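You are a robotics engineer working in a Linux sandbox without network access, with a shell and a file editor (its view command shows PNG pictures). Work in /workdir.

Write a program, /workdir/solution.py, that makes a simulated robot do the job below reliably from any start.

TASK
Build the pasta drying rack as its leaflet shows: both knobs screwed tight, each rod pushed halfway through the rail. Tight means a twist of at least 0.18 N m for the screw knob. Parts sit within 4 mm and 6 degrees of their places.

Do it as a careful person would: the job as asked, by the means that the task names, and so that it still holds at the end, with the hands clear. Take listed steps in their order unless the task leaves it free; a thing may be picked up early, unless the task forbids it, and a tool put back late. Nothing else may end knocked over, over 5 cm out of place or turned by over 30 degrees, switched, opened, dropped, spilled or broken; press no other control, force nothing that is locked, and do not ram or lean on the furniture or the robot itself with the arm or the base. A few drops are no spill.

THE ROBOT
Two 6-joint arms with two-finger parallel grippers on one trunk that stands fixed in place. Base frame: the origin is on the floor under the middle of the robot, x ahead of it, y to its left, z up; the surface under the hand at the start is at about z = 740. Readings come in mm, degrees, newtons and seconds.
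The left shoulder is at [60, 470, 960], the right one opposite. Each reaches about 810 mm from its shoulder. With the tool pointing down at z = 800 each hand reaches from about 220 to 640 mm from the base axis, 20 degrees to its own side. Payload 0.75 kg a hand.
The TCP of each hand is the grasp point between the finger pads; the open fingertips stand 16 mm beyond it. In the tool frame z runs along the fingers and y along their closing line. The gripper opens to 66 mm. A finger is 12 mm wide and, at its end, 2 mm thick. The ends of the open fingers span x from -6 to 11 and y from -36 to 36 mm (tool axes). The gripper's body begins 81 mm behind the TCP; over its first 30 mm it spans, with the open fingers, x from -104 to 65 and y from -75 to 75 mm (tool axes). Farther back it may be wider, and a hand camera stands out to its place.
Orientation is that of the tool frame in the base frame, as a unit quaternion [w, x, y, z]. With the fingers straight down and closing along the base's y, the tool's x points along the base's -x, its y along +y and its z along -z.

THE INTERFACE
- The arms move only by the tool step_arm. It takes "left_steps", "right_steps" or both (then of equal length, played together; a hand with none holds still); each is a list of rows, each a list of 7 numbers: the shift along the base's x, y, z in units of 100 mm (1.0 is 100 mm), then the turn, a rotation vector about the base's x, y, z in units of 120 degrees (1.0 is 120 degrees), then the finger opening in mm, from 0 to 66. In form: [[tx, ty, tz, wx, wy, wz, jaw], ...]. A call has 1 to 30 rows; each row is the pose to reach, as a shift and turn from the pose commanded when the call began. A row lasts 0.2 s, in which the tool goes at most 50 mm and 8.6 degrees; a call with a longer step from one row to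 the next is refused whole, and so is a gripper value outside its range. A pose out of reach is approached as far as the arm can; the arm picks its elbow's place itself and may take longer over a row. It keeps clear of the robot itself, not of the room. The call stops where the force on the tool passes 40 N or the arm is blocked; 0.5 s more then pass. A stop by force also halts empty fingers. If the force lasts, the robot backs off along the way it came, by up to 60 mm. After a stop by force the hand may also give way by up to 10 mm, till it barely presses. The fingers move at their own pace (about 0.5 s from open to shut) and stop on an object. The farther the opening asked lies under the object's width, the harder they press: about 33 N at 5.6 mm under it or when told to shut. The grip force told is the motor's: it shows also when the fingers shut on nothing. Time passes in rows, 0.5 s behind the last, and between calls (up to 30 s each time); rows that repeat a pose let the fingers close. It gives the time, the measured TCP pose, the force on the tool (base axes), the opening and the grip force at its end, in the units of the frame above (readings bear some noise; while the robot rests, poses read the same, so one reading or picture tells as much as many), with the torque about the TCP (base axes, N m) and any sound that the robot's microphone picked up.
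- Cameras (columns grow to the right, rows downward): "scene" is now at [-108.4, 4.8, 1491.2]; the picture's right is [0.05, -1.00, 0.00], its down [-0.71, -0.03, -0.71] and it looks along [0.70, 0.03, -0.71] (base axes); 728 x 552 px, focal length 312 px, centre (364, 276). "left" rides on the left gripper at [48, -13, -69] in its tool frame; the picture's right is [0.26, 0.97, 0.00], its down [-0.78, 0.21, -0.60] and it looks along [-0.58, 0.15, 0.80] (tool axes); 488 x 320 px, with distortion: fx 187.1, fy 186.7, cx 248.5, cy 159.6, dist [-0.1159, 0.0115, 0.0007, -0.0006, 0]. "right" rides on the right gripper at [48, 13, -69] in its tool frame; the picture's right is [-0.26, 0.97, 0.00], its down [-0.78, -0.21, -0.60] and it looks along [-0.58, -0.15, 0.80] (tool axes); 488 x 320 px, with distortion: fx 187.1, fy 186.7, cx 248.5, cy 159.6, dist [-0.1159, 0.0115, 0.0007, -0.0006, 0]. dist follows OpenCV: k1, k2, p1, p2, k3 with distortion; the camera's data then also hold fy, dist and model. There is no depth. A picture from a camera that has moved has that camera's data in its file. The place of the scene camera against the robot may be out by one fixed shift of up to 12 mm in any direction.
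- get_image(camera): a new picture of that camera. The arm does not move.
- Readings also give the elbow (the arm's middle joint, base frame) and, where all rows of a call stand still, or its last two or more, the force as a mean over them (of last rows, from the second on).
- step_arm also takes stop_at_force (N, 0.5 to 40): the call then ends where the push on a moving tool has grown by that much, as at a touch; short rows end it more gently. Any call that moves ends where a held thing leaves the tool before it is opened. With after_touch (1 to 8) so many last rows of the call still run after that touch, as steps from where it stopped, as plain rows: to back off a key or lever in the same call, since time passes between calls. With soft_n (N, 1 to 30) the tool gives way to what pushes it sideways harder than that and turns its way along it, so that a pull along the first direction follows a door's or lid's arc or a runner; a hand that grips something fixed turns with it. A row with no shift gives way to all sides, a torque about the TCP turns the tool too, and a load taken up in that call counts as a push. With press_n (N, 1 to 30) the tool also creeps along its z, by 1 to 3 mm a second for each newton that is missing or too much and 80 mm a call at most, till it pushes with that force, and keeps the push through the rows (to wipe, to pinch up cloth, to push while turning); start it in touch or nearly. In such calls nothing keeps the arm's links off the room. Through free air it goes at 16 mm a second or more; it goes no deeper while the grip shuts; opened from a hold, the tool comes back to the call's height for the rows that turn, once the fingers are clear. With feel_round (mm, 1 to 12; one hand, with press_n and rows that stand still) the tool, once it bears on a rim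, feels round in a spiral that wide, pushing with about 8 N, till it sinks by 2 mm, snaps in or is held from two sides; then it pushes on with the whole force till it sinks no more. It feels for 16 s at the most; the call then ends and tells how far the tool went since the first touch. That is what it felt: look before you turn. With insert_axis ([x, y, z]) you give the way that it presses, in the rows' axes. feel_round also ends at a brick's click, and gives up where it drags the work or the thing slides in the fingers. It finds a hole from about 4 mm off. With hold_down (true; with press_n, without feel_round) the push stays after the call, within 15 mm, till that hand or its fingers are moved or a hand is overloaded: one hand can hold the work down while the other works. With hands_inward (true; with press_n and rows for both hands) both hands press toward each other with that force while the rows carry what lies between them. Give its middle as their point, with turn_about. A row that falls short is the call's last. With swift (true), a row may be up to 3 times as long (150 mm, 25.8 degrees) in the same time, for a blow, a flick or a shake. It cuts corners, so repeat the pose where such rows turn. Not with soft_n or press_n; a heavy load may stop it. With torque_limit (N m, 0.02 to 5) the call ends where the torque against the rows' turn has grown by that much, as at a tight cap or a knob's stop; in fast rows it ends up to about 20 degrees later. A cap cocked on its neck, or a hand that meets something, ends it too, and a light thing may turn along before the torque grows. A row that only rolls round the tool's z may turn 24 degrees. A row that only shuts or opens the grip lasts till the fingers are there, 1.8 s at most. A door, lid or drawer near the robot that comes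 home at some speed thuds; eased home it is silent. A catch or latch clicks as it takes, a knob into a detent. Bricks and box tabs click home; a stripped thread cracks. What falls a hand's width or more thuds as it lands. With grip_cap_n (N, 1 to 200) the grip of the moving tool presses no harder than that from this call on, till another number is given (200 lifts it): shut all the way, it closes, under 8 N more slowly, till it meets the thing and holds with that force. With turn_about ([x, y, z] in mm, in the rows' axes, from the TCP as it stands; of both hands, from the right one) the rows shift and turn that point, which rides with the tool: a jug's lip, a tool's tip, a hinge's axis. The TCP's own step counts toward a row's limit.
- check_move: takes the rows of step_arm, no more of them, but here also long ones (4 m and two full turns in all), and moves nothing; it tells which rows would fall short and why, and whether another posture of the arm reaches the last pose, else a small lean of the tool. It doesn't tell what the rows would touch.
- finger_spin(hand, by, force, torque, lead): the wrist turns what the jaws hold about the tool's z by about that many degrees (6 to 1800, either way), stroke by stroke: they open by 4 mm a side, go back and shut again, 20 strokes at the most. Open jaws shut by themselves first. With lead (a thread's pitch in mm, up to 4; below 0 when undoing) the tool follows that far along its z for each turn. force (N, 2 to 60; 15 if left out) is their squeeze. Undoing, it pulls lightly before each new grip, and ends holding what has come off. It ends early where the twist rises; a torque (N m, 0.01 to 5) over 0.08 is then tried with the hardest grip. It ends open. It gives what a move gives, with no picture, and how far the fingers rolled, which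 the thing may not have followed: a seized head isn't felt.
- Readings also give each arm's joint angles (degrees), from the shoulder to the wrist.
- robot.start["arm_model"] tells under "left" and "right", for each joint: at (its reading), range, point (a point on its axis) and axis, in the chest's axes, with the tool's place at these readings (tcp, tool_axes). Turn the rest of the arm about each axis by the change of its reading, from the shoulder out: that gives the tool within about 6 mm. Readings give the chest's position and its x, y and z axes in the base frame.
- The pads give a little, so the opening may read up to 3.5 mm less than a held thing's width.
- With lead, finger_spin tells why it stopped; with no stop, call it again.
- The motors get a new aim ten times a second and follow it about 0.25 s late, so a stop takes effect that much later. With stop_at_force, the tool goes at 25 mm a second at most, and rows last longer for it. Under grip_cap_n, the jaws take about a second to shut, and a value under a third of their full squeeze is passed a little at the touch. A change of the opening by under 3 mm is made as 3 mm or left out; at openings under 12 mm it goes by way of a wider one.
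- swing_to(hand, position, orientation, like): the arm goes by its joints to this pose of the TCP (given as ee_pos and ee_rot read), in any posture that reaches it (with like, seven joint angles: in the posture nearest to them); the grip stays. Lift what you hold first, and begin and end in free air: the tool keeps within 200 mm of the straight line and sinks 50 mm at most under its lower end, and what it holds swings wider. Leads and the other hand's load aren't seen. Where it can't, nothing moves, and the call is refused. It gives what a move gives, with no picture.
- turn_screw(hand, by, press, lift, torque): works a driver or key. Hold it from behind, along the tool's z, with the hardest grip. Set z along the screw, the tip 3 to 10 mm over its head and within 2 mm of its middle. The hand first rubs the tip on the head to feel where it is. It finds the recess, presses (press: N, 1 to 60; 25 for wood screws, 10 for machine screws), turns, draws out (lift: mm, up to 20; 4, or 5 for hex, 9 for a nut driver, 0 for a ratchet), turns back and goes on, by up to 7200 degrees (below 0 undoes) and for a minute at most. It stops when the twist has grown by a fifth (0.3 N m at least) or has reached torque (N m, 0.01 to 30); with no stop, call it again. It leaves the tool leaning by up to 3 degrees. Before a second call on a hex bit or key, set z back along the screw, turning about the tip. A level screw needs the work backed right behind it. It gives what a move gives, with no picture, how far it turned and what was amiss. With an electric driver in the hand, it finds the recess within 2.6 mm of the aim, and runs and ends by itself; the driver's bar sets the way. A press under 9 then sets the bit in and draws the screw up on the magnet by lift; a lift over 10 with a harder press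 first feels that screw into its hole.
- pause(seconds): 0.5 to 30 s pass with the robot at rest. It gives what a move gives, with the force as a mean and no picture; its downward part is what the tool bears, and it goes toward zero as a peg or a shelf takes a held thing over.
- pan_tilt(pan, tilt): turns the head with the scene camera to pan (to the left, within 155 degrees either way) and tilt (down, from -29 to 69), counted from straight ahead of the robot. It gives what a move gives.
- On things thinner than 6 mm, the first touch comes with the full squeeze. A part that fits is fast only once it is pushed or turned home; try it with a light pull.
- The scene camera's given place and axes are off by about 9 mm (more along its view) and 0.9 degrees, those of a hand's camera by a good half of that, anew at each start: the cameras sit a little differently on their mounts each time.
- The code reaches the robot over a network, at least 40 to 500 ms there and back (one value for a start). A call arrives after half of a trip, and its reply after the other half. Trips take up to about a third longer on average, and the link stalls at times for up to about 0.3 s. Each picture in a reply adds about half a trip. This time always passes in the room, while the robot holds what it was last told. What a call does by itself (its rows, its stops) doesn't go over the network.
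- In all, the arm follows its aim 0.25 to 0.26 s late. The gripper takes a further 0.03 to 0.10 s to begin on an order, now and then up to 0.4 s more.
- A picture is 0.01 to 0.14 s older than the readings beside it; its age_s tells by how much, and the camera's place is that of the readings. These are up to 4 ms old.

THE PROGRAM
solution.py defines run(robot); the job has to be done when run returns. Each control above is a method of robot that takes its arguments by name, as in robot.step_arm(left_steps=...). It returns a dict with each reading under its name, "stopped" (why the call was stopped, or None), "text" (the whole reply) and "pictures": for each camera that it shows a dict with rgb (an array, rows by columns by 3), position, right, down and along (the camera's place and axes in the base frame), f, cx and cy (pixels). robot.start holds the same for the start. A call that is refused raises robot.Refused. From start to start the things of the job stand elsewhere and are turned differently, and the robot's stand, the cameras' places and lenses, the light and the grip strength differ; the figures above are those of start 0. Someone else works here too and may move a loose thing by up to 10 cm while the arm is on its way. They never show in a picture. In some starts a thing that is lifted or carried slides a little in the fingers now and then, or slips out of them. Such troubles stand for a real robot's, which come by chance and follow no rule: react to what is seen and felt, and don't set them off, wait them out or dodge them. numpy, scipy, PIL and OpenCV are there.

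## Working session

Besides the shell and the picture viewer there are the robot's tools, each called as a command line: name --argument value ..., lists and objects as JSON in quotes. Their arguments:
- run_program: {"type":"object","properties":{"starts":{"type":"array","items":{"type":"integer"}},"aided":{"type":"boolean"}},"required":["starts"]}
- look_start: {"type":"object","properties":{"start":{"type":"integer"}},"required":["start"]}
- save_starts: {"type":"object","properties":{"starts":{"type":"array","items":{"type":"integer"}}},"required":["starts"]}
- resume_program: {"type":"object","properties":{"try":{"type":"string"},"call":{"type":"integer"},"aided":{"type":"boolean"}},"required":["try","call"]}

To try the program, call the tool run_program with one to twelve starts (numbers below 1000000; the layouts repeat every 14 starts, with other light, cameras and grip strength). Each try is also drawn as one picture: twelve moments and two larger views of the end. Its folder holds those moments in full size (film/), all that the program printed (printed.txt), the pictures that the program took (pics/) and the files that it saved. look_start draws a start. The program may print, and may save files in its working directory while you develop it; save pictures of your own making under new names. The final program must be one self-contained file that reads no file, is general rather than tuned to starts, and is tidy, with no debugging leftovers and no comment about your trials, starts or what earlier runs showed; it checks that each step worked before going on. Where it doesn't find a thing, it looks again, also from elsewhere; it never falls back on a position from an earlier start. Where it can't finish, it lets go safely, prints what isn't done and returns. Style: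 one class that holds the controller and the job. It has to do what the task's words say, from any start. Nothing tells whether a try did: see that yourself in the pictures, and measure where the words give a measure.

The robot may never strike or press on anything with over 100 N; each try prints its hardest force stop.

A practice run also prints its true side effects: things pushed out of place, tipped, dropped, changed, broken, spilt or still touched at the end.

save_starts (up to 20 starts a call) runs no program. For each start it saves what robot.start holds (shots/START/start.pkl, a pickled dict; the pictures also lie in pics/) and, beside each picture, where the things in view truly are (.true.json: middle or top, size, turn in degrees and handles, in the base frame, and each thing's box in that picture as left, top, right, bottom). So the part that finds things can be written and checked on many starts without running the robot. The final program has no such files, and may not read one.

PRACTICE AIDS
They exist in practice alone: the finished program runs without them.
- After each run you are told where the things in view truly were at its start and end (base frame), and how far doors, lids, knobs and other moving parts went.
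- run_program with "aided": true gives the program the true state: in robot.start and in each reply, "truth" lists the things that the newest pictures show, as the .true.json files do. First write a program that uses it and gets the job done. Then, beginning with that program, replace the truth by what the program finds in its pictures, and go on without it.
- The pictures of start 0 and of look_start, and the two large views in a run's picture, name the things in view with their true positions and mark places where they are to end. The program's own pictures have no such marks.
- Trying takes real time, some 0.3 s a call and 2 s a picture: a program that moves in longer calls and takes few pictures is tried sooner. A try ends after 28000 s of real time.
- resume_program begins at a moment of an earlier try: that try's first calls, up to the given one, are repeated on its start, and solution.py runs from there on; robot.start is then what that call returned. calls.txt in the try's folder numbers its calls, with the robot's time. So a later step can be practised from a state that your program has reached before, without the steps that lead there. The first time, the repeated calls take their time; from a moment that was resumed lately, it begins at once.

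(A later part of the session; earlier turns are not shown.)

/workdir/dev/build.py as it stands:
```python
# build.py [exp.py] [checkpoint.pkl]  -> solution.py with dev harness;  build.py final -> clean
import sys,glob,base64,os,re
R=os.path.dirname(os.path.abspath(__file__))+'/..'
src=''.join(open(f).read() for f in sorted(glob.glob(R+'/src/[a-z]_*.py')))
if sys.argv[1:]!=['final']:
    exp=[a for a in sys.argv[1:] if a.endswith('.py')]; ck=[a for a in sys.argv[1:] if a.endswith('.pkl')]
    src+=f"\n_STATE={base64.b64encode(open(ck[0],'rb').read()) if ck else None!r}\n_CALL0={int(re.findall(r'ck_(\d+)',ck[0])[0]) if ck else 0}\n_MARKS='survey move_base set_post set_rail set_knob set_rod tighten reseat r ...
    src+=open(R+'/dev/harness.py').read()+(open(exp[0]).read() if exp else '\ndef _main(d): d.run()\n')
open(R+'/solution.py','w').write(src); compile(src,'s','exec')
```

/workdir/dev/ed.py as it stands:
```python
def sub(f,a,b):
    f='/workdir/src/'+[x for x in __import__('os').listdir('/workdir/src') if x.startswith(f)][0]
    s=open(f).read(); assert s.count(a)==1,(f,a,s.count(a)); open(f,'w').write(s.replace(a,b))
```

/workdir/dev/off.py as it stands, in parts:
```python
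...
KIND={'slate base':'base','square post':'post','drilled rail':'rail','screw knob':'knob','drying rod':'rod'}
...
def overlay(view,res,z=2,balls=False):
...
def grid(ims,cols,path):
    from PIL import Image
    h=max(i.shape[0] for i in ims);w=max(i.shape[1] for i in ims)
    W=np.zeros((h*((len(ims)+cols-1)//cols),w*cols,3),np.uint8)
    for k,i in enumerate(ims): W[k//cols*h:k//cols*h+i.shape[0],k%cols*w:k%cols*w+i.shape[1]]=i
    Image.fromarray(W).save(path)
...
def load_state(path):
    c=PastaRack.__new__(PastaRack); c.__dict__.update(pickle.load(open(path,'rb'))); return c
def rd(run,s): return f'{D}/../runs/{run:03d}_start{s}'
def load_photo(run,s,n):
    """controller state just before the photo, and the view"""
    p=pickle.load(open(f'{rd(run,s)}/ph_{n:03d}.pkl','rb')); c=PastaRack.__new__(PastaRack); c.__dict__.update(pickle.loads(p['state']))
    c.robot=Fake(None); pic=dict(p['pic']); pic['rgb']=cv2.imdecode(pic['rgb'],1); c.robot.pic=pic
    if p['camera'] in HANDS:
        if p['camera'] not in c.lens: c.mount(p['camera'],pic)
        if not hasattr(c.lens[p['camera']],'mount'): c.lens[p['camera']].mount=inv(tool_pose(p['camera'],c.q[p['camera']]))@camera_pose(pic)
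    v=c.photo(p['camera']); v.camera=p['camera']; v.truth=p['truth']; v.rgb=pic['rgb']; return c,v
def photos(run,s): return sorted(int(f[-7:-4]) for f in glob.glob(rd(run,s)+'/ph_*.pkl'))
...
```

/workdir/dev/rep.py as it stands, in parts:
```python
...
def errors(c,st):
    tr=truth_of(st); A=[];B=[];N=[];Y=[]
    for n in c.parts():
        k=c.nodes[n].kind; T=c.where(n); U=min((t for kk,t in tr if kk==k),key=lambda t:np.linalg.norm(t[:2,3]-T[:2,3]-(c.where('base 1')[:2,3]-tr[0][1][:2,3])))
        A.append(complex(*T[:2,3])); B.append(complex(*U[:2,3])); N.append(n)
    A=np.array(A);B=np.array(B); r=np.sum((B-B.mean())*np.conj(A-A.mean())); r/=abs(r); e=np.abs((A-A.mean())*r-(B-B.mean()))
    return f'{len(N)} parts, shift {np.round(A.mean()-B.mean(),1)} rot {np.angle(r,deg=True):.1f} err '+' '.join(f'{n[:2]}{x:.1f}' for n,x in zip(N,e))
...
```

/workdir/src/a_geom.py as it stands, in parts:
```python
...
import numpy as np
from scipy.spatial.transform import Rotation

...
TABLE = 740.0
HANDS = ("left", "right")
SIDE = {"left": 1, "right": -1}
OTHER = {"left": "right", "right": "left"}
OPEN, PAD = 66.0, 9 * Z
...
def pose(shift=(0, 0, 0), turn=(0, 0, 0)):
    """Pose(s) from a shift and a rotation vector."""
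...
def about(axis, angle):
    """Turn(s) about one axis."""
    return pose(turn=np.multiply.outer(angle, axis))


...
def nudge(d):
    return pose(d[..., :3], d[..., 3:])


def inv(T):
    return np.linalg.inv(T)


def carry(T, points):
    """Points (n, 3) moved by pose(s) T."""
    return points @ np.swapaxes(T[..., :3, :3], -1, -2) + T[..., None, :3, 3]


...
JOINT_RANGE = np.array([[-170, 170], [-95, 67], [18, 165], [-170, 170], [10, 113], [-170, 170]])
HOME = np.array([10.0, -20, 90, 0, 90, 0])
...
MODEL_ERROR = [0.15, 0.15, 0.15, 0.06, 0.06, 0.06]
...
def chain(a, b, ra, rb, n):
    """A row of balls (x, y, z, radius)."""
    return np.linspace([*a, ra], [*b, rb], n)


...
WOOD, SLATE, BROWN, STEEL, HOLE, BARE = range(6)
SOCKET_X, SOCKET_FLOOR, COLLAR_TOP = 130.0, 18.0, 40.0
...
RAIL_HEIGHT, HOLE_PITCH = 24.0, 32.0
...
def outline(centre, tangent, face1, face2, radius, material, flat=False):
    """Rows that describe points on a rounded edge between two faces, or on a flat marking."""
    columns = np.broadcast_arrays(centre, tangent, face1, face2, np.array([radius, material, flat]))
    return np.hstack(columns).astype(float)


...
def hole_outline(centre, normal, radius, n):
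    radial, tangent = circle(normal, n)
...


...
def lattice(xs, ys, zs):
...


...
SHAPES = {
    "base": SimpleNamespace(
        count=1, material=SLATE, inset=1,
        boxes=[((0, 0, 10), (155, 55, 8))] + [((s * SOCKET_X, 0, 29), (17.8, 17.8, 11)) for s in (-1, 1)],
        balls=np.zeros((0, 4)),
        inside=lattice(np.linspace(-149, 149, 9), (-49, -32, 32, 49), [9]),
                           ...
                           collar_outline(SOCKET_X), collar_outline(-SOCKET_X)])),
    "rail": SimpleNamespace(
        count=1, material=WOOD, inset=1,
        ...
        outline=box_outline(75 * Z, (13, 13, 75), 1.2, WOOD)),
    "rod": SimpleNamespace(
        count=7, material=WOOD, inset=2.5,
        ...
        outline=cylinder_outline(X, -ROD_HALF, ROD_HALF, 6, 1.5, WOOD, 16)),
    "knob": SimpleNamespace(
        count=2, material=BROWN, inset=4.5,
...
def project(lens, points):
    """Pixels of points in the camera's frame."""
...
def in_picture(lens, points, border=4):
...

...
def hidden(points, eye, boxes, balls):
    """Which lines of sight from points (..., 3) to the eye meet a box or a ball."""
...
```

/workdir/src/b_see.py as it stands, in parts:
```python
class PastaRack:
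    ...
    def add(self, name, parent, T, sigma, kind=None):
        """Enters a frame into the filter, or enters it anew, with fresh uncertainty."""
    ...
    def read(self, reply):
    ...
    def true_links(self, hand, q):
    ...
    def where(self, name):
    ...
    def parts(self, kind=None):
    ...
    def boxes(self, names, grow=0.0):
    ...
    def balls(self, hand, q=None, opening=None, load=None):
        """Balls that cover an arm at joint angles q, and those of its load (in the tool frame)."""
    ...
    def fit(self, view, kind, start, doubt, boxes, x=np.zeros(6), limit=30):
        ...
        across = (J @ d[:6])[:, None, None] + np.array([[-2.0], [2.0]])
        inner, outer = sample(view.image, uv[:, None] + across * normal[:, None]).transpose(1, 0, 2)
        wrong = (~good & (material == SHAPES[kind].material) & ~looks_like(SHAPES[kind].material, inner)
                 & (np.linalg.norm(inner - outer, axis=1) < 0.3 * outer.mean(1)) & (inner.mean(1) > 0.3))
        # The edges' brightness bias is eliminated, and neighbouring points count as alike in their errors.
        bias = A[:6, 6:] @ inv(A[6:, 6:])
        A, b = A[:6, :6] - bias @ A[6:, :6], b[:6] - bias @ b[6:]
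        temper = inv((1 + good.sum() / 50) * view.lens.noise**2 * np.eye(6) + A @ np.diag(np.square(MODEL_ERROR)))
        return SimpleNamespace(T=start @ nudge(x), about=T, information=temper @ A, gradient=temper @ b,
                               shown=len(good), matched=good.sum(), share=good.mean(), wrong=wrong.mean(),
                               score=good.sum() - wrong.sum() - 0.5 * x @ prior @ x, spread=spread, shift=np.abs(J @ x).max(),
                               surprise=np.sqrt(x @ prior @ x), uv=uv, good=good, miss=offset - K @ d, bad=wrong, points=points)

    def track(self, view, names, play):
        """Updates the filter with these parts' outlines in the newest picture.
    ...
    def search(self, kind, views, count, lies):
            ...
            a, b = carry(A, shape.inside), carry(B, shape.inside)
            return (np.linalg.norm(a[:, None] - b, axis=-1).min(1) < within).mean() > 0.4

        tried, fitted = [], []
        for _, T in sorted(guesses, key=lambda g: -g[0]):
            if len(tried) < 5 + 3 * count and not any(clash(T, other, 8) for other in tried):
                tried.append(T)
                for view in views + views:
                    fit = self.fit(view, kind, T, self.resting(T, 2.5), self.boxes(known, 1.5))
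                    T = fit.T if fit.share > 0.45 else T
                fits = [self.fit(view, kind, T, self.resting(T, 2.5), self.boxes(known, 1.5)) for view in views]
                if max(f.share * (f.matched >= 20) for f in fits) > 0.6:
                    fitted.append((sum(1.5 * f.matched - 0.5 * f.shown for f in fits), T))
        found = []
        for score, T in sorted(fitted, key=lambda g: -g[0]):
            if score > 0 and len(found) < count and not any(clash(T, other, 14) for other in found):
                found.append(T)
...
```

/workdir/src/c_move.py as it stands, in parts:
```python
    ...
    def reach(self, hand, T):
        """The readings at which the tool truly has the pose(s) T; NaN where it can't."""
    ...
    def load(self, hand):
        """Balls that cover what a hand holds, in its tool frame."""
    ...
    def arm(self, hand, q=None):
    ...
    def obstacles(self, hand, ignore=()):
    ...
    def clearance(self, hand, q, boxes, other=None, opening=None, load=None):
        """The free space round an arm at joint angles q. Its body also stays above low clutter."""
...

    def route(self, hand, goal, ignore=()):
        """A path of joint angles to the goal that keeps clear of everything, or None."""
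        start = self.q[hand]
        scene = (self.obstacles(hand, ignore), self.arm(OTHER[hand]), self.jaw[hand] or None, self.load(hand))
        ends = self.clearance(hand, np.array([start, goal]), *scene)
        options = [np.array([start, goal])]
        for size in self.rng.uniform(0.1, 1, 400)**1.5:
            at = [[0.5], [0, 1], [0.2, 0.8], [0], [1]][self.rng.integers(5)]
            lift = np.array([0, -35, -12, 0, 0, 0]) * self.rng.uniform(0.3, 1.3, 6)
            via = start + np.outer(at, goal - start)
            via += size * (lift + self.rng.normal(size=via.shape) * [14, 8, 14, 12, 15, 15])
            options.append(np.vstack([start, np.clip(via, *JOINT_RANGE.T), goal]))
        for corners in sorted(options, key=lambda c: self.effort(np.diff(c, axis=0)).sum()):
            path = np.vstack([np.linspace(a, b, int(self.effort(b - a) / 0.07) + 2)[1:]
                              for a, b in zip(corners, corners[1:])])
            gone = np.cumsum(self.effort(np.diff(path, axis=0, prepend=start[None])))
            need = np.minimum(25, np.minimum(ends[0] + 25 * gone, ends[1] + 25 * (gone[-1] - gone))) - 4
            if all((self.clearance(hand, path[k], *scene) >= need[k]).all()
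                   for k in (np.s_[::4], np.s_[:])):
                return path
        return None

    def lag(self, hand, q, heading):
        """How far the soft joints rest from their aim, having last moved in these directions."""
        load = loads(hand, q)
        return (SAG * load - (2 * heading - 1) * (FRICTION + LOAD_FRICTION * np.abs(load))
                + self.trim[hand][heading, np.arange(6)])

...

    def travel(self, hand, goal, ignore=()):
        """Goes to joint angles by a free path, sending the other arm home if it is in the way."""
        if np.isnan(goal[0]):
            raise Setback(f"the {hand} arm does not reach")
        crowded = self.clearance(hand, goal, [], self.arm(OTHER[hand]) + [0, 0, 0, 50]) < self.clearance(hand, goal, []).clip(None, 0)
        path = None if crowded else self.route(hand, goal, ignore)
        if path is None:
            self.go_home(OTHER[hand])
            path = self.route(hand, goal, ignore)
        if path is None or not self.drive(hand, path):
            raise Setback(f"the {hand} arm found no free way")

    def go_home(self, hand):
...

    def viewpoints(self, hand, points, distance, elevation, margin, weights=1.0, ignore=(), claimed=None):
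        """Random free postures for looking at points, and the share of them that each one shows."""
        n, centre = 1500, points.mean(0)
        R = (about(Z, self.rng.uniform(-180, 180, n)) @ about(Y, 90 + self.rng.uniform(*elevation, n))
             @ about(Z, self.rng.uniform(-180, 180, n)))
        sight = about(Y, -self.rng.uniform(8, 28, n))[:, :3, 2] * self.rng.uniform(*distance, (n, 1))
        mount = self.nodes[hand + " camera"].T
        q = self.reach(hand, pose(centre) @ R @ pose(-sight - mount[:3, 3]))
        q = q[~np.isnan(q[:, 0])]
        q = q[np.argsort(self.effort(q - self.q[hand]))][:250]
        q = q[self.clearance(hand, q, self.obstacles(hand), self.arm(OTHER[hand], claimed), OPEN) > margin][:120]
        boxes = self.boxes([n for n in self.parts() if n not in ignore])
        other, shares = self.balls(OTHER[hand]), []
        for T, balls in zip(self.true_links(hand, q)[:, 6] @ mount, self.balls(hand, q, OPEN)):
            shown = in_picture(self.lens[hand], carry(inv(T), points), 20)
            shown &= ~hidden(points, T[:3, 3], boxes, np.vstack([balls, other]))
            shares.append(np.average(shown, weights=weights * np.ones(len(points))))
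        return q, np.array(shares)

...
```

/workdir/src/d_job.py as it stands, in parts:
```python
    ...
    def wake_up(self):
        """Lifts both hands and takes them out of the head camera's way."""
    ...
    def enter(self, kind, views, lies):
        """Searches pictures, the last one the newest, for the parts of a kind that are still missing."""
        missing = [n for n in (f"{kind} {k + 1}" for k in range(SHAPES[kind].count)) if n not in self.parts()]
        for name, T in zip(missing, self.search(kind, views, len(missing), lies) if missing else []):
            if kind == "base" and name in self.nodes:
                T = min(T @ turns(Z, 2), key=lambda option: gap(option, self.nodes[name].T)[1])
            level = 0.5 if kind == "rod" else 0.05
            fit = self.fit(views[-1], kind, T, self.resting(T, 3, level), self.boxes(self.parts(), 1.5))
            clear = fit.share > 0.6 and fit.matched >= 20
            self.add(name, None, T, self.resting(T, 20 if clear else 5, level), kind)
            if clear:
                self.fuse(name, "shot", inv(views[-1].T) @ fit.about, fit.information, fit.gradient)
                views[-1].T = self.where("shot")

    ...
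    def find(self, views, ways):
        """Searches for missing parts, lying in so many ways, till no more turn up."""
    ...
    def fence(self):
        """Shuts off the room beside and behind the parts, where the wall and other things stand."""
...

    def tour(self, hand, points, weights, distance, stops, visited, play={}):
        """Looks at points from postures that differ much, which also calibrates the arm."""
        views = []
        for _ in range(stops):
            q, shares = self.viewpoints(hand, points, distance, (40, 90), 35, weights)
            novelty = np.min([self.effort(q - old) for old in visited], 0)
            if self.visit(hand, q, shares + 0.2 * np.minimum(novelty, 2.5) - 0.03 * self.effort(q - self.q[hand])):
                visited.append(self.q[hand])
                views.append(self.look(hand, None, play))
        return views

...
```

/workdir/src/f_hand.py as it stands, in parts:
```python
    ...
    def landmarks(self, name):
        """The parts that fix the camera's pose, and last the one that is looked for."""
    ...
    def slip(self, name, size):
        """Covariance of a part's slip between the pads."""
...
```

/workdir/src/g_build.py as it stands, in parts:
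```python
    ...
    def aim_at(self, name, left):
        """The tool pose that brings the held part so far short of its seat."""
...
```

View /workdir/dev/m.png

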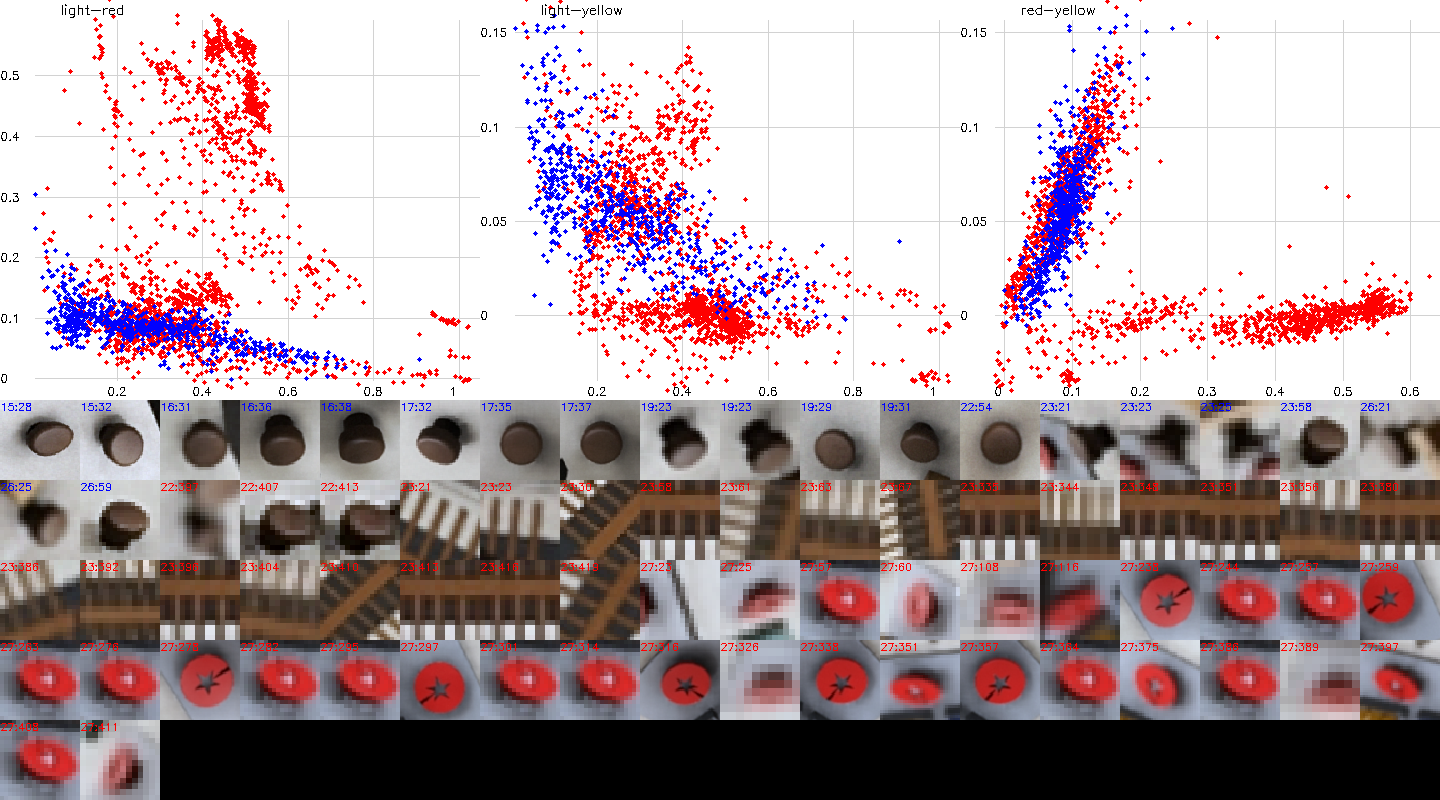

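```bash
cd /workdir && cp -r src dev/src_020 && cd dev && python3 - <<'E'
from ed import sub
sub('a','''    finger = np.vstack([chain((2.5 + 2.5 * s, 1.5, 13), (2.5 + 20 * s, 15, -52), 4.5, 14, 11) for s in (-1, 1)]
                       + [chain((-20, 16, -68), (20, 16, -68), 14, 14, 3)])''',
'''    finger = np.vstack([chain((2.5 + 2.5 * s, 2, 13), (2.5 + 17 * s, 16, -53), 4.5, 12.5, 11) for s in (-1, 1)]
                       + [chain((-8, 19, -65), (8, 19, -65), 14.5, 14.5, 2)])''')
sub('a','''                          + [hole_outline(s * SOCKET_X * X + 12 * n, n, 3.5, 8)
                             for s in (-1, 1) for n in (Z, -Z)])),''',
'''                          + [hole_outline(s * SOCKET_X * X + 12 * n, n, 3.5, 8) for s in (-1, 1) for n in (Z, -Z)]
                          + [hole_outline(k * HOLE_PITCH * X + 13 * n, n, 6.5, 12) for k in range(-3, 4) for n in (Y, -Y)])),''')
sub('a','return (red > 0.03) & (yellow < 0.12 - 0.09 * light) & (light < 0.75)','return (red > 0.03) & (red < yellow + 0.1) & (yellow < 0.12 - 0.09 * light) & (light < 0.75)')
sub('b','''    def contour(self, view, kind, T, boxes):
        """The visible outline of a part at pose T: points in its frame, pixels, outward normals."""''',
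'''    def surroundings(self, but=None):
        """The boxes of the parts, and of the wooden ones, against which wood shows no edge."""
        names = [n for n in self.parts() if n != but]
        return self.boxes(names, 1.5), self.boxes([n for n in names if SHAPES[self.nodes[n].kind].material == WOOD], 0.5)

    def contour(self, view, kind, T, surroundings):
        """The visible outline of a part at pose T, and how its pixels move outward with that pose."""''')
sub('b','''        keep[keep] = ~hidden(carry(T, points[keep]), view.T[:3, 3], boxes + own, view.balls)
''','''        eye, spots, (solid, wooden) = view.T[:3, 3], carry(T, points[keep]), surroundings
        backed = hidden(spots, 11 * spots - 10 * eye, wooden, view.balls[:0]) & (rows[keep, 13] <= SLATE)
        keep[keep] = ~hidden(spots, eye, solid + own, view.balls) & ~backed
''')
sub('b','''        return points, uv, normal, rows[keep, 13].astype(int), weight

    def fit(self, view, kind, start, doubt, boxes, x=np.zeros(6), limit=30):''','''        moved = project(view.lens, carry(seen_from @ nudge(0.01 * np.eye(6)), points))
        return uv, normal, rows[keep, 13].astype(int), weight, ((moved - uv) * normal).sum(-1).T / 0.01

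    @staticmethod
    def temper(view, information, count):
        """A factor that allows for the likeness of neighbouring points' errors, and for the outline's."""
        return inv((1 + count / 50) * view.lens.noise**2 * np.eye(6) + information @ np.diag(np.square(MODEL_ERROR)))

    def fit(self, view, kind, start, doubt, surroundings, x=np.zeros(6), limit=30):''')
sub('b','''            points, uv, normal, material, weight = self.contour(view, kind, T, boxes)
            if len(points) < 8:''','''            uv, normal, material, weight, J = self.contour(view, kind, T, surroundings)
            if len(uv) < 8:''')
sub('b','''            moved = project(view.lens, carry(inv(view.T) @ T @ nudge(0.01 * np.eye(6)), points))
            J = ((moved - uv) * normal).sum(-1).T / 0.01
''','')
sub('b','''        # The edges' brightness bias is eliminated, and neighbouring points count as alike in their errors.
''','''        # The edges' brightness bias is eliminated.
''')
sub('b','''        temper = inv((1 + good.sum() / 50) * view.lens.noise**2 * np.eye(6) + A @ np.diag(np.square(MODEL_ERROR)))
''','''        temper = self.temper(view, A, good.sum())
''')
sub('b',", bad=wrong, points=points)",", bad=wrong, material=material)")
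sub('b','''            given = (view, self.nodes[name].kind, self.where(name), doubt,
                     self.boxes([n for n in self.parts() if n != name], 1.5))''','''            given = (view, self.nodes[name].kind, self.where(name), doubt, self.surroundings(name))''')
E
sed -i 's/self.boxes(known, 1.5))/self.surroundings())/' ../src/b_see.py; sed -i 's/self.boxes(self.parts(), 1.5))/self.surroundings())/' ../src/d_job.py
cat > t37.py <<'E'
from off import *
import sys
ims=[]; M=[]
for a in sys.argv[1:]:
  r,s,ns=a.split(':')
  for n in ns.split(','):
    c,v=load_photo(int(r),int(s),int(n)); held=[p for p in c.parts() if c.nodes[p].parent in HANDS]
    res=c.track(v,c.landmarks(held[0]) if held else c.parts(),{h:c.slip(h,2.5) for h in held})
    print(n,' '.join(f'{k}:{f.matched}/{f.shown}' for k,f in res.items() if f.shown))
    f=res.get('rail 1')
    if f and f.shown: h=f.material==HOLE; print('   holes',f.miss[h&(abs(f.miss)<3)].round(1),h.sum())
    ims.append(overlay(v,res,2))
grid(ims,2,'m.png')
E
python3 t37.py 20:15:500,533 20:16:400,401
```

```text
500 base 1:31/31 rail 1:7/8 rod 5:44/45
   holes [1.] 2
533 base 1:54/61 rail 1:27/33 post 1:20/21 post 2:39/42 rod 5:39/42
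   holes [ 2.6  1.7 -0.1 -0.   0.1  0.  -0.1 -0.7 -0.2 -0.   2.9  2.8 -0.2  1.7 -0.5  0.2  2.9] 17Traceback (most recent call last):
  File "/workdir/dev/t37.py", line 7, in <module>
    c,v=load_photo(int(r),int(s),int(n)); held=[p for p in c.parts() if c.nodes[p].parent in HANDS]
        ~~~~~~~~~~^^^^^^^^^^^^^^^^^^^^^^
  File "/workdir/dev/off.py", line 54, in load_photo
    p=pickle.load(open(f'{rd(run,s)}/ph_{n:03d}.pkl','rb')); c=PastaRack.__new__(PastaRack); c.__dict__.update(pickle.loads(p['state']))
                  ~~~~^^^^^^^^^^^^^^^^^^^^^^^^^^^^^^^^^^^^
FileNotFoundError: [Errno 2] No such file or directory: '/workdir/dev/../runs/020_start16/ph_400.pkl'
```

View /workdir/dev/m.png

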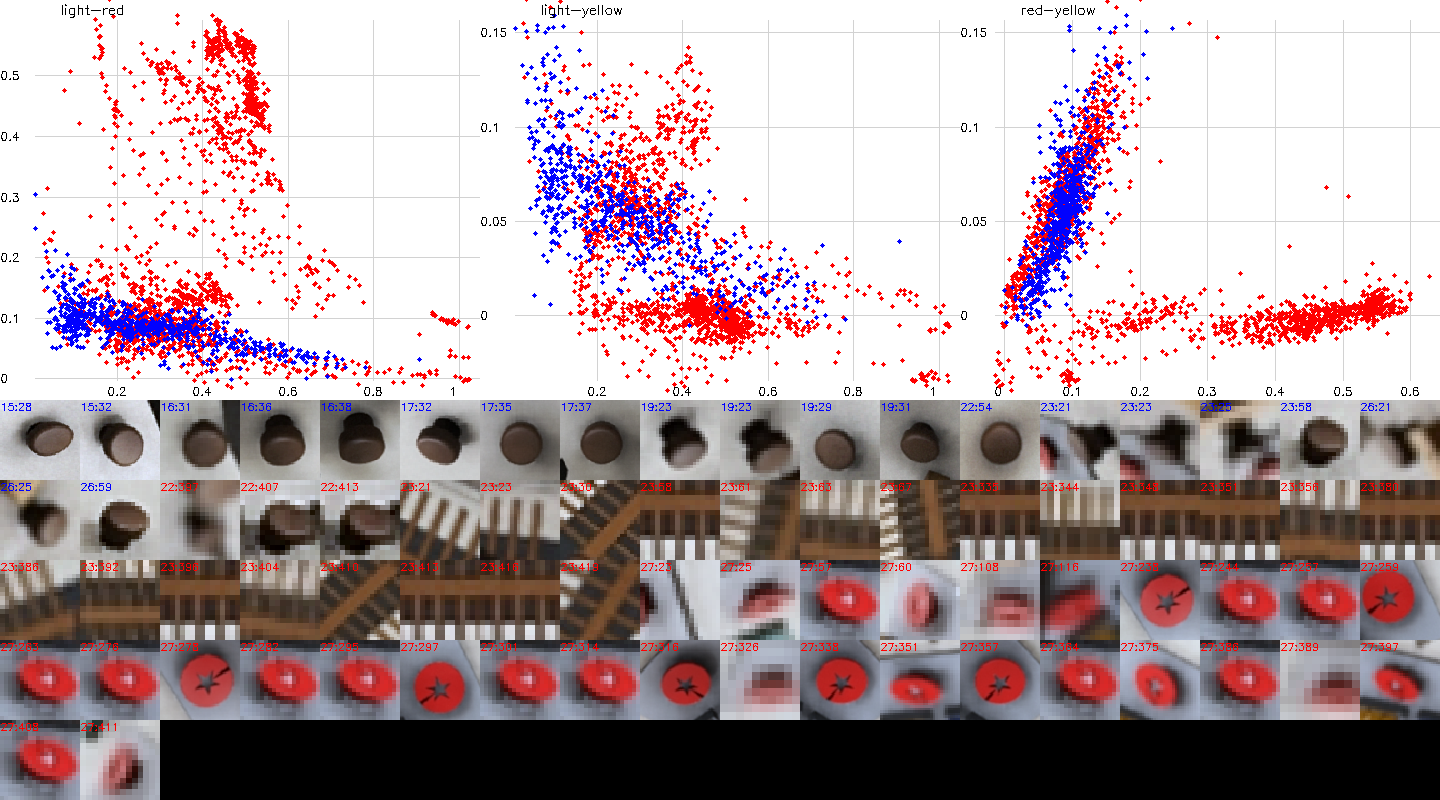

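```bash
cd /workdir/dev && cat > t37.py <<'E'
from off import *
import sys
ims=[]; best=[]
for st in (15,16,22,26):
  for n in photos(20,st)[60:150]:
    f=f'{rd(20,st)}/fit_{n:03d}.pkl'
    res=pickle.load(open(f,'rb'))[2]
    if 'rail 1' not in res or res['rail 1'].shown<25: continue
    c,v=load_photo(20,st,n); held=[p for p in c.parts() if c.nodes[p].parent in HANDS]
    res=c.track(v,c.landmarks(held[0]) if held else c.landmarks('rail 1'),{h:c.slip(h,2.5) for h in held})
    f=res.get('rail 1')
    if f and f.shown:
        h=f.material==HOLE
        if h.sum()>30: best.append((np.linalg.norm(v.T[:3,3]-f.T[:3,3]),st,n,v,f,h))
best.sort(key=lambda b:b[0])
for d,st,n,v,f,h in best[:36:3]:
    print(st,n,round(d),h.sum(),f.good[h].sum(),np.median(f.miss[h&(abs(f.miss)<2)]).round(2),f.good[~h].mean().round(2))
    u,w=np.clip(np.median(f.uv[h],0).astype(int),[60,45],[428,275]); ims.append(overlay(v,{'r':f},4)[4*w-180:4*w+180,4*u-240:4*u+240])
grid(ims,4,'m.png')
E
python3 t37.py
```

```text
15 374 98 36 28 0.1 0.93
15 362 99 36 35 0.04 0.93
26 222 129 37 30 -0.02 0.62
22 317 154 47 20 0.4 0.89
22 332 155 48 19 0.12 1.0
16 228 183 72 40 0.08 0.94
16 237 183 72 33 0.03 0.89
16 203 198 79 63 0.03 0.9
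15 245 202 36 17 -0.05 1.0
26 181 208 68 24 -0.1 0.88
26 184 211 63 30 0.02 0.87
22 275 216 83 61 -0.02 0.86
```

View /workdir/dev/m.png

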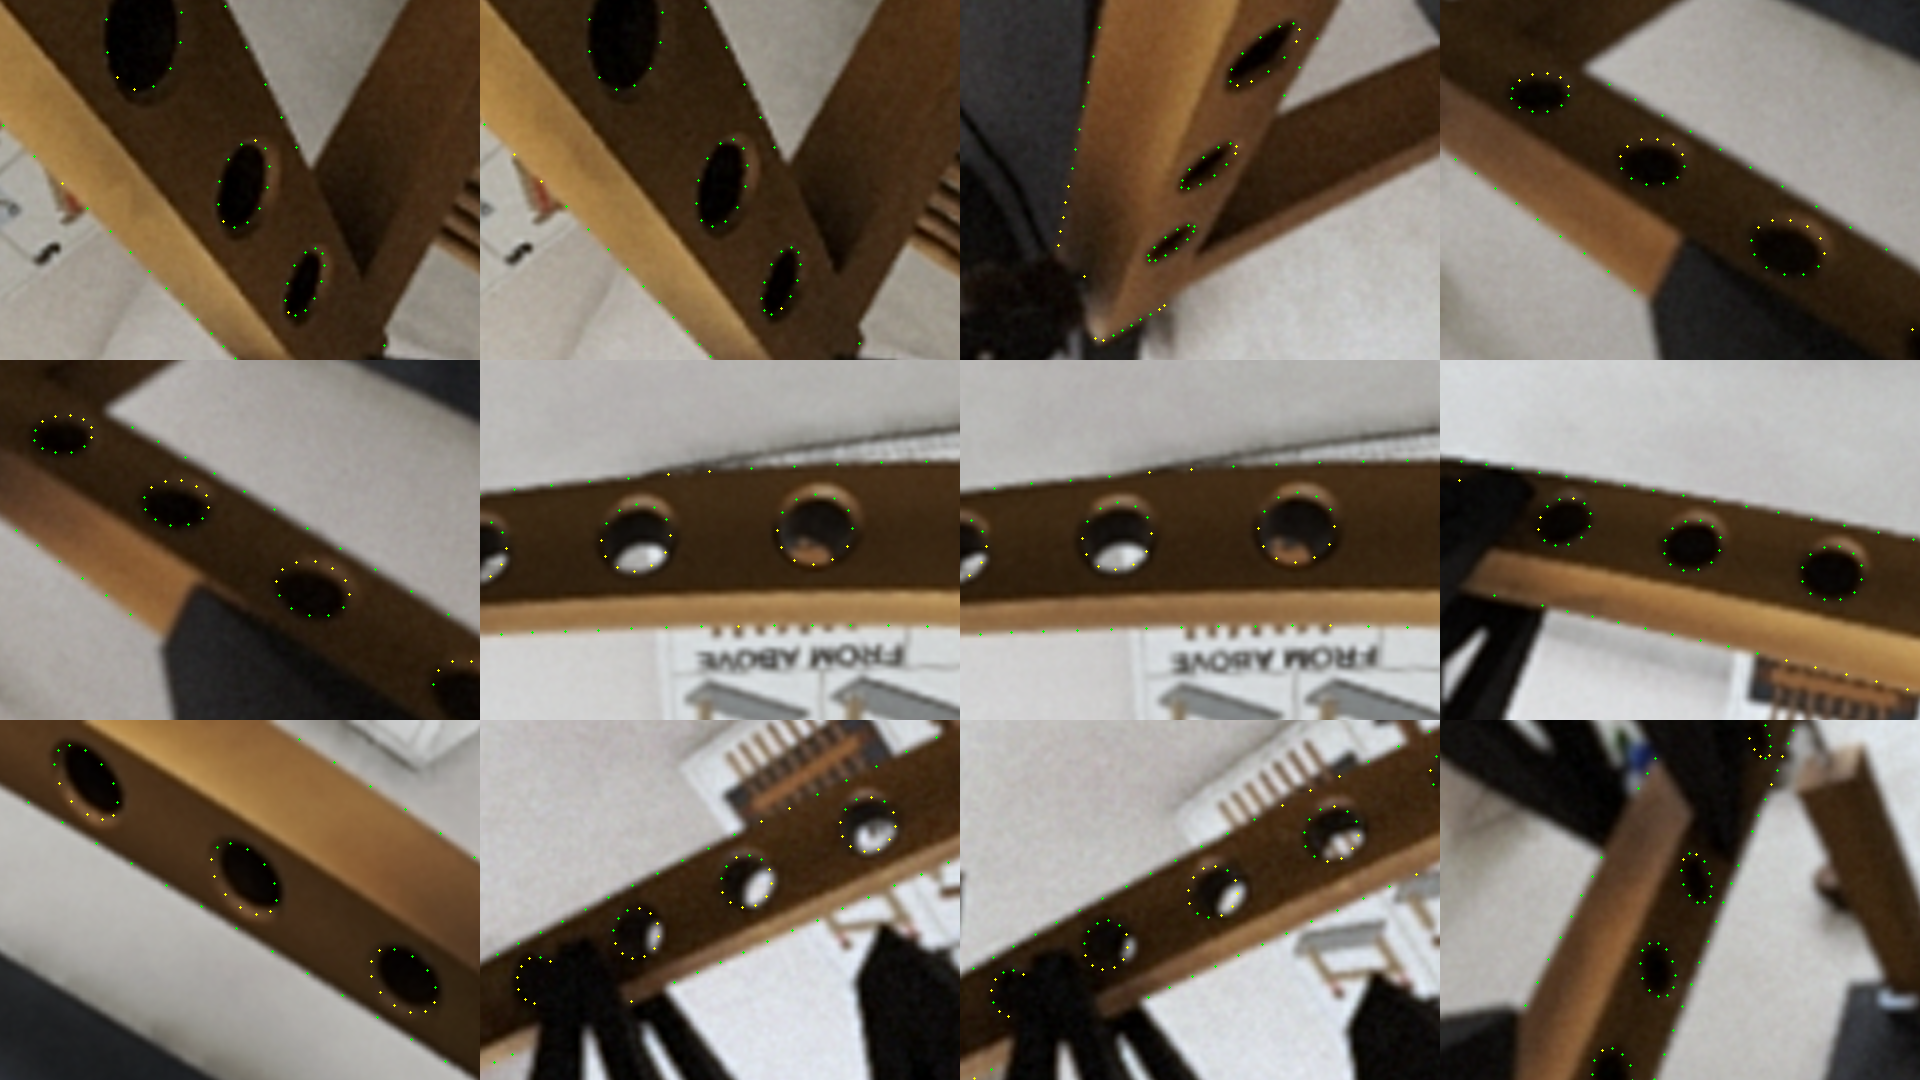

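```bash
cd /workdir/dev && cat > t38.py <<'E'
from off import *
V=[]
for st,ns in ((15,(374,362,245)),(26,(222,181,184)),(22,(317,332,275)),(16,(228,237,203))):
  for n in ns:
    c,v=load_photo(20,st,n); held=[p for p in c.parts() if c.nodes[p].parent in HANDS]
    res=c.track(v,c.landmarks(held[0]) if held else c.landmarks('rail 1'),{h:c.slip(h,2.5) for h in held}); V.append((c,v))
O=SHAPES['rail'].outline[:-168]
for rec in (0,.5,1,1.5,2):
  for r in (6.1,6.4,6.7):
    SHAPES['rail'].outline=np.vstack([O]+[hole_outline(k*32*X+(13-rec)*n,n,r,12) for k in range(-3,4) for n in (Y,-Y)])
    m=[]
    for c,v in V:
        f=c.fit(v,'rail',c.where('rail 1'),np.diag([.3,.3,.3,.1,.1,.1])**2,c.surroundings('rail 1')); m.append(f.miss[(f.material==HOLE)])
    m=np.concatenate(m); print(rec,r,(abs(m)<1).sum(),(abs(m)<.3).sum(),np.median(m[abs(m)<1]).round(2),end=' | ')
  print()
E
python3 t38.py
```

```text
0 6.1 413 274 0.04 | 0 6.4 391 253 0.03 | 0 6.7 368 199 0.02 | 
0.5 6.1 454 292 0.03 | 0.5 6.4 446 294 0.02 | 0.5 6.7 430 273 0.05 | 
1 6.1 469 349 0.02 | 1 6.4 467 335 0.04 | 1 6.7 468 309 0.06 | 
1.5 6.1 16 10 -0.01 | 1.5 6.4 16 10 -0.01 | 1.5 6.7 16 10 -0.01 | 
2 6.1 16 10 -0.01 | 2 6.4 16 10 -0.01 | 2 6.7 16 10 -0.01 | 
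```

```bash
cd /workdir/dev && python3 - <<'E'
from ed import sub
import re
sub('a','hole_outline(k * HOLE_PITCH * X + 13 * n, n, 6.5, 12)','hole_outline(k * HOLE_PITCH * X + 12 * n, n, 6.2, 12)')
# order of kinds: rods before rail and posts
f='/workdir/src/a_geom.py'; s=open(f).read()
i,j=s.index('    "rod": SimpleNamespace('),s.index('    "knob": SimpleNamespace(')
rod=s[i:j]; s=s[:i]+s[j:]; k=s.index('    "rail": SimpleNamespace('); s=s[:k]+rod+s[k:]
s=s.replace('from scipy.spatial','from scipy.sparse.csgraph import dijkstra\nfrom scipy.spatial'); open(f,'w').write(s)
sub('b','''        return SimpleNamespace(T=start @ nudge(x), about=T, information=temper @ A, gradient=temper @ b,
                               shown=len(good), matched=good.sum(), share=good.mean(), wrong=wrong.mean(),''',
'''        shown = max((good | (material == SHAPES[kind].material)).sum(), 1)
        return SimpleNamespace(T=start @ nudge(x), about=T, information=temper @ A, gradient=temper @ b,
                               shown=shown, matched=good.sum(), share=good.sum() / shown, wrong=wrong.sum() / shown,''')
f='/workdir/src/c_move.py'; s=open(f).read()
i,j=s.index('    def route('),s.index('    def lag(')
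s=s[:i]+'''    def route(self, hand, goal, margin=21):
        """A path of joint angles to the goal that keeps clear of everything, or None."""
        ends = np.array([self.q[hand], goal])
        scene = (self.obstacles(hand), self.arm(OTHER[hand]), self.jaw[hand] or None, self.load(hand))
        at_ends = self.clearance(hand, ends, *scene) - 4

        def free(q):
            need = (at_ends + 25 * self.effort(q[:, None] - ends)).min(1)
            return self.clearance(hand, q, *scene) >= np.minimum(need, margin)

        def leg(a, b):
            return np.linspace(stops[a], stops[b], int(self.effort(stops[b] - stops[a]) / 0.07) + 2)[1:]

        size, lift = self.rng.uniform(0.25, 1.3, (250, 1))**2, self.rng.uniform(0, 1.3, (250, 6)) * [0, -35, -12, 0, 0, 0]
        stops = ends[0] + self.rng.uniform(-0.3, 1.3, (250, 1)).clip(0, 1) * (goal - ends[0])
        stops = np.clip(stops + size * (lift + self.rng.normal(size=(250, 6)) * [16, 10, 16, 14, 18, 25]), *JOINT_RANGE.T)
        stops = np.vstack([ends, stops[free(stops)]])
        effort = self.effort(stops[:, None] - stops)
        cost, cleared = effort + 0.1, set()
        for _ in range(400):
            before, legs, b = dijkstra(cost, indices=0, return_predecessors=True)[1], [], 1
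            while before[b] >= 0:
                legs, b = [(before[b], b)] + legs, before[b]
            for a, b in set(legs) - cleared:
                if free(leg(a, b)[::4]).all() and free(leg(a, b)).all():
                    cleared.add((a, b))
                else:
                    # Legs that are much like a blocked one are tried later.
                    cost += 0.4 * np.exp(-np.add.outer(effort[a], effort[b]))
                    cost[a, b] = np.inf
            if legs and cleared.issuperset(legs):
                return np.vstack([leg(a, b) for a, b in legs])
        return self.route(hand, goal, 8) if margin > 8 else None

'''+s[j:]
i=s.index('    def viewpoints(')
s=s[:i]+'''    def viewpoints(self, hand, points, distance, elevation, margin, claimed=None):
        """Views of points from random free postures; each one tells which of the points it shows."""
        n, mount = 1500, self.nodes[hand + " camera"].T
        centres = (self.rng.choice(points, n) + points.mean(0)) / 2
        R = (about(Z, self.rng.uniform(-180, 180, n)) @ about(Y, 90 + self.rng.uniform(*elevation, n))
             @ about(Z, self.rng.uniform(-180, 180, n)))
        sight = about(Y, -self.rng.uniform(8, 28, n))[:, :3, 2] * self.rng.uniform(*distance, (n, 1))
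        q = self.reach(hand, pose(centres) @ R @ pose(-sight - mount[:3, 3]))
        q = q[~np.isnan(q[:, 0])][:400]
        q = q[self.clearance(hand, q, self.obstacles(hand), self.arm(OTHER[hand], claimed), OPEN) > margin][:150]
        boxes, other = self.boxes(self.parts()), self.balls(OTHER[hand])
        views = [SimpleNamespace(q=angles, effort=self.effort(angles - self.q[hand]), lens=self.lens[hand], T=T,
                                 balls=np.vstack([balls, other]))
                 for angles, T, balls in zip(q, self.true_links(hand, q)[:, 6] @ mount, self.balls(hand, q, OPEN))]
        for view in views:
            view.shows = in_picture(view.lens, carry(inv(view.T), points), 20) & ~hidden(points, view.T[:3, 3], boxes, view.balls)
        return views

    def visit(self, hand, views, worth):
        """Goes to the best of these views that there is a way to, and returns it."""
        self.jaw[hand] = OPEN
        for view in sorted(views, key=worth, reverse=True)[:3]:
            path = self.route(hand, view.q)
            if path is not None and self.drive(hand, path):
                return view
        return None
'''
s=s.replace('def travel(self, hand, goal, ignore=()):','def travel(self, hand, goal):').replace('self.route(hand, goal, ignore)','self.route(hand, goal)')
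open(f,'w').write(s)
f='/workdir/src/d_job.py'; s=open(f).read()
i=s.index('    def tour(')
s=s[:i]+'''    def tour(self, hand, points, distance, stops):
        """Looks at points and at the base from postures that differ much, which also calibrates the arm."""
        base = [carry(self.where(n), SHAPES["base"].inside) + 15 * Z for n in self.parts("base")]
        views, count, weights = [], len(points), np.ones(len(points))

        def worth(view):
            novelty = min(self.effort(view.q - np.array(self.visited[hand])).min(), 2.5)
            return (np.average(view.shows[:count], weights=weights) + 0.02 * view.shows[count:].sum()
                    + 0.2 * novelty - 0.03 * view.effort)

        self.go_home(OTHER[hand])
        for _ in range(stops):
            view = self.visit(hand, self.viewpoints(hand, np.vstack([points] + base), distance, (40, 90), 35), worth)
            if view:
                weights[view.shows[:count]] *= 0.3
                self.visited[hand].append(view.q)
                views.append(self.look(hand))
        return views

    def overview(self):
        """Pictures of the whole table from above whatever may stand on it."""
        views = []
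        for hand in HANDS:
            self.go_home(hand)
            self.look(hand, [])
            self.fixtures["unknown"] = (pose((600, 0, TABLE)), np.array([400, 1000, 250]))
            table = lattice(np.arange(300, 780, 75), SIDE[hand] * np.arange(-30, 500, 75), [TABLE + 40])
            views += self.tour(hand, table, (360, 500), 3)
            self.go_home(hand)
            del self.fixtures["unknown"]
        return views + [self.look("scene")]

    def inspect(self, names):
        """Pictures of these parts from near by."""
        views = []
        for hand in HANDS:
            mine = [n for n in names if self.where(n)[1, 3] * SIDE[hand] > 0 or self.nodes[n].parent or n == "base 1"]
            if mine:
                points = np.vstack([carry(self.where(n), SHAPES[self.nodes[n].kind].balls[:, :3] + 30 * Z) for n in mine])
                views += self.tour(hand, points, (200, 320), min(len(mine) + 1, 3))
        return views

    def refuted(self, views):
        """The parts that these pictures show not to be where they are thought to be."""
        fits = {n: [view.fits[n] for view in views if n in view.fits] for n in self.parts()}
        return [n for n in fits if not any(fit.seen for fit in fits[n]) and any(fit.wrong > 0.2 and fit.shown > 20 for fit in fits[n])]

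    def scan(self):
        """Looks over the table with all cameras, forgets parts that are gone and finds missing ones."""
        self.fence()
        self.enter("base", [self.look("scene")], SHAPES["base"].lies)
        views = self.overview()
        known = self.parts()
        self.find(views, 1)
        self.fence()
        views += self.inspect(self.parts())
        for hand in HANDS:
            self.go_home(hand)
'''
open(f,'w').write(s)
E
cat > e10.py <<'E'
def _main(d):
    d.wake_up(); d.scan()
E
sed -i 's/carry(self.where(n), SHAPES\[self.nodes\[n\].kind\].balls\[:, :3\] + 30 \* Z) for n in mine/carry(self.where(n), SHAPES[self.nodes[n].kind].inside[::3]) + 25 * Z for n in mine/' ../src/d_job.py
sed -i "s/_MARKS='survey /_MARKS='scan /" build.py
cat > t39.py <<'E'
from off import *
c=load_state(rd(20,26)+'/ck_685.pkl'); h='left'; g=c.reach(h,c.aim_at('rod 6',153))
for k in range(4):
    t=time.time(); p=c.route(h,g); print(None if p is None else c.effort(np.diff(p,axis=0)).sum(),c.effort(g-c.q[h]),time.time()-t)
c=load_state(rd(20,27)+'/ck_239.pkl')
for k in range(4):
    t=time.time(); p=c.route(h,HOME); print(None if p is None else c.effort(np.diff(p,axis=0)).sum(),c.effort(HOME-c.q[h]),time.time()-t)
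class F(PastaRack):
    def drive(s,h,p,*a,**k): s.q[h]=p[-1]; print('  drive',h,s.effort(np.diff(p,axis=0)).sum().round(1),s.where(h)[:3,3]); return True
    def look(s,*a): return None
c=load_state(rd(20,19)+'/ck_34.pkl'); c.__class__=F
t=time.time(); c.overview(); print(time.time()-t); c.inspect(c.parts()); print(time.time()-t)
E
python3 t39.py
```

```text
6.288043262244131 4.0318467477296585 0.3652935028076172
4.694547399524438 4.0318467477296585 0.23662805557250977
7.403063095728877 4.0318467477296585 0.3699643611907959
4.238643318548463 4.0318467477296585 0.7978231906890869
5.164684801633363 5.225314089836398 0.03867650032043457
5.2663814873136605 5.225314089836398 0.05970406532287598
5.169169616083348 5.225314089836398 0.04576396942138672
5.227953678995138 5.225314089836398 0.05533194541931152
  drive left 2.3 [ 431.35  393.42 1151.5 ]
  drive left 2.0 [ 569.07  407.43 1166.84]
  drive left 1.9 [ 426.36  377.63 1156.67]
  drive left 1.8 [ 361.63  419.84 1175.31]
  drive right 2.4 [ 245.18 -111.58 1056.29]
  drive right 3.8 [ 562.48 -290.87 1131.24]
  drive right 1.9 [ 495.88 -492.47 1092.04]
  drive right 4.1 [ 366.14 -421.63 1180.02]
1.0681843757629395
  drive left 2.0 [519.06 286.91 976.12]
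  drive left 2.2 [411.91 268.57 950.76]
  drive left 3.8 [294.26 -49.26 908.01]
  drive left 5.2 [ 361.63  419.84 1175.31]
  drive right 4.6 [ 418.6  -272.52  865.81]
  drive right 2.9 [ 579.91 -257.69  987.5 ]
  drive right 7.4 [ 384.75 -222.3   881.13]
2.1407370567321777
```

```bash
cd /workdir/dev && python3 build.py dev/e10.py 2>/dev/null || (cd .. && python3 dev/build.py dev/e10.py); python3 - <<'E'
import json,collections
from off import KIND
D=collections.defaultdict(list)
for s in range(14):
    th=json.load(open(f'../shots/{s}/pics/000_scene.true.json'))['things']
    ymin=min(t['centre'][1] for t in th if t['name'] in KIND)
    for t in th:
        if t['name'] not in KIND: D[t['name']].append((s,t['centre'],t.get('size'),t['centre'][1]-ymin))
for k,v in D.items():
    import numpy as np
    C=np.array([x[1] for x in v]); print(k,len(v),'x',C[:,0].min().round(),C[:,0].max().round(),'ymax',C[:,1].max().round(),'rel',round(max(x[3] for x in v)),v[0][2])
E
```

```text
icing nozzle 17 x 445.0 507.0 ymax -260.0 rel -36 [22.0, 22.0, 40.0]
cookie press caddy 2 x 500.0 500.0 ymax -720.0 rel -423 [300.0, 100.0, 28.0]
rod rest 13 x 409.0 573.0 ymax 467.0 rel 746 [220.0, 152.0, 18.0]
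pasta rack leaflet 3 x 795.0 812.0 ymax 326.0 rel 660 [420.0, 193.0, 265.0]
```

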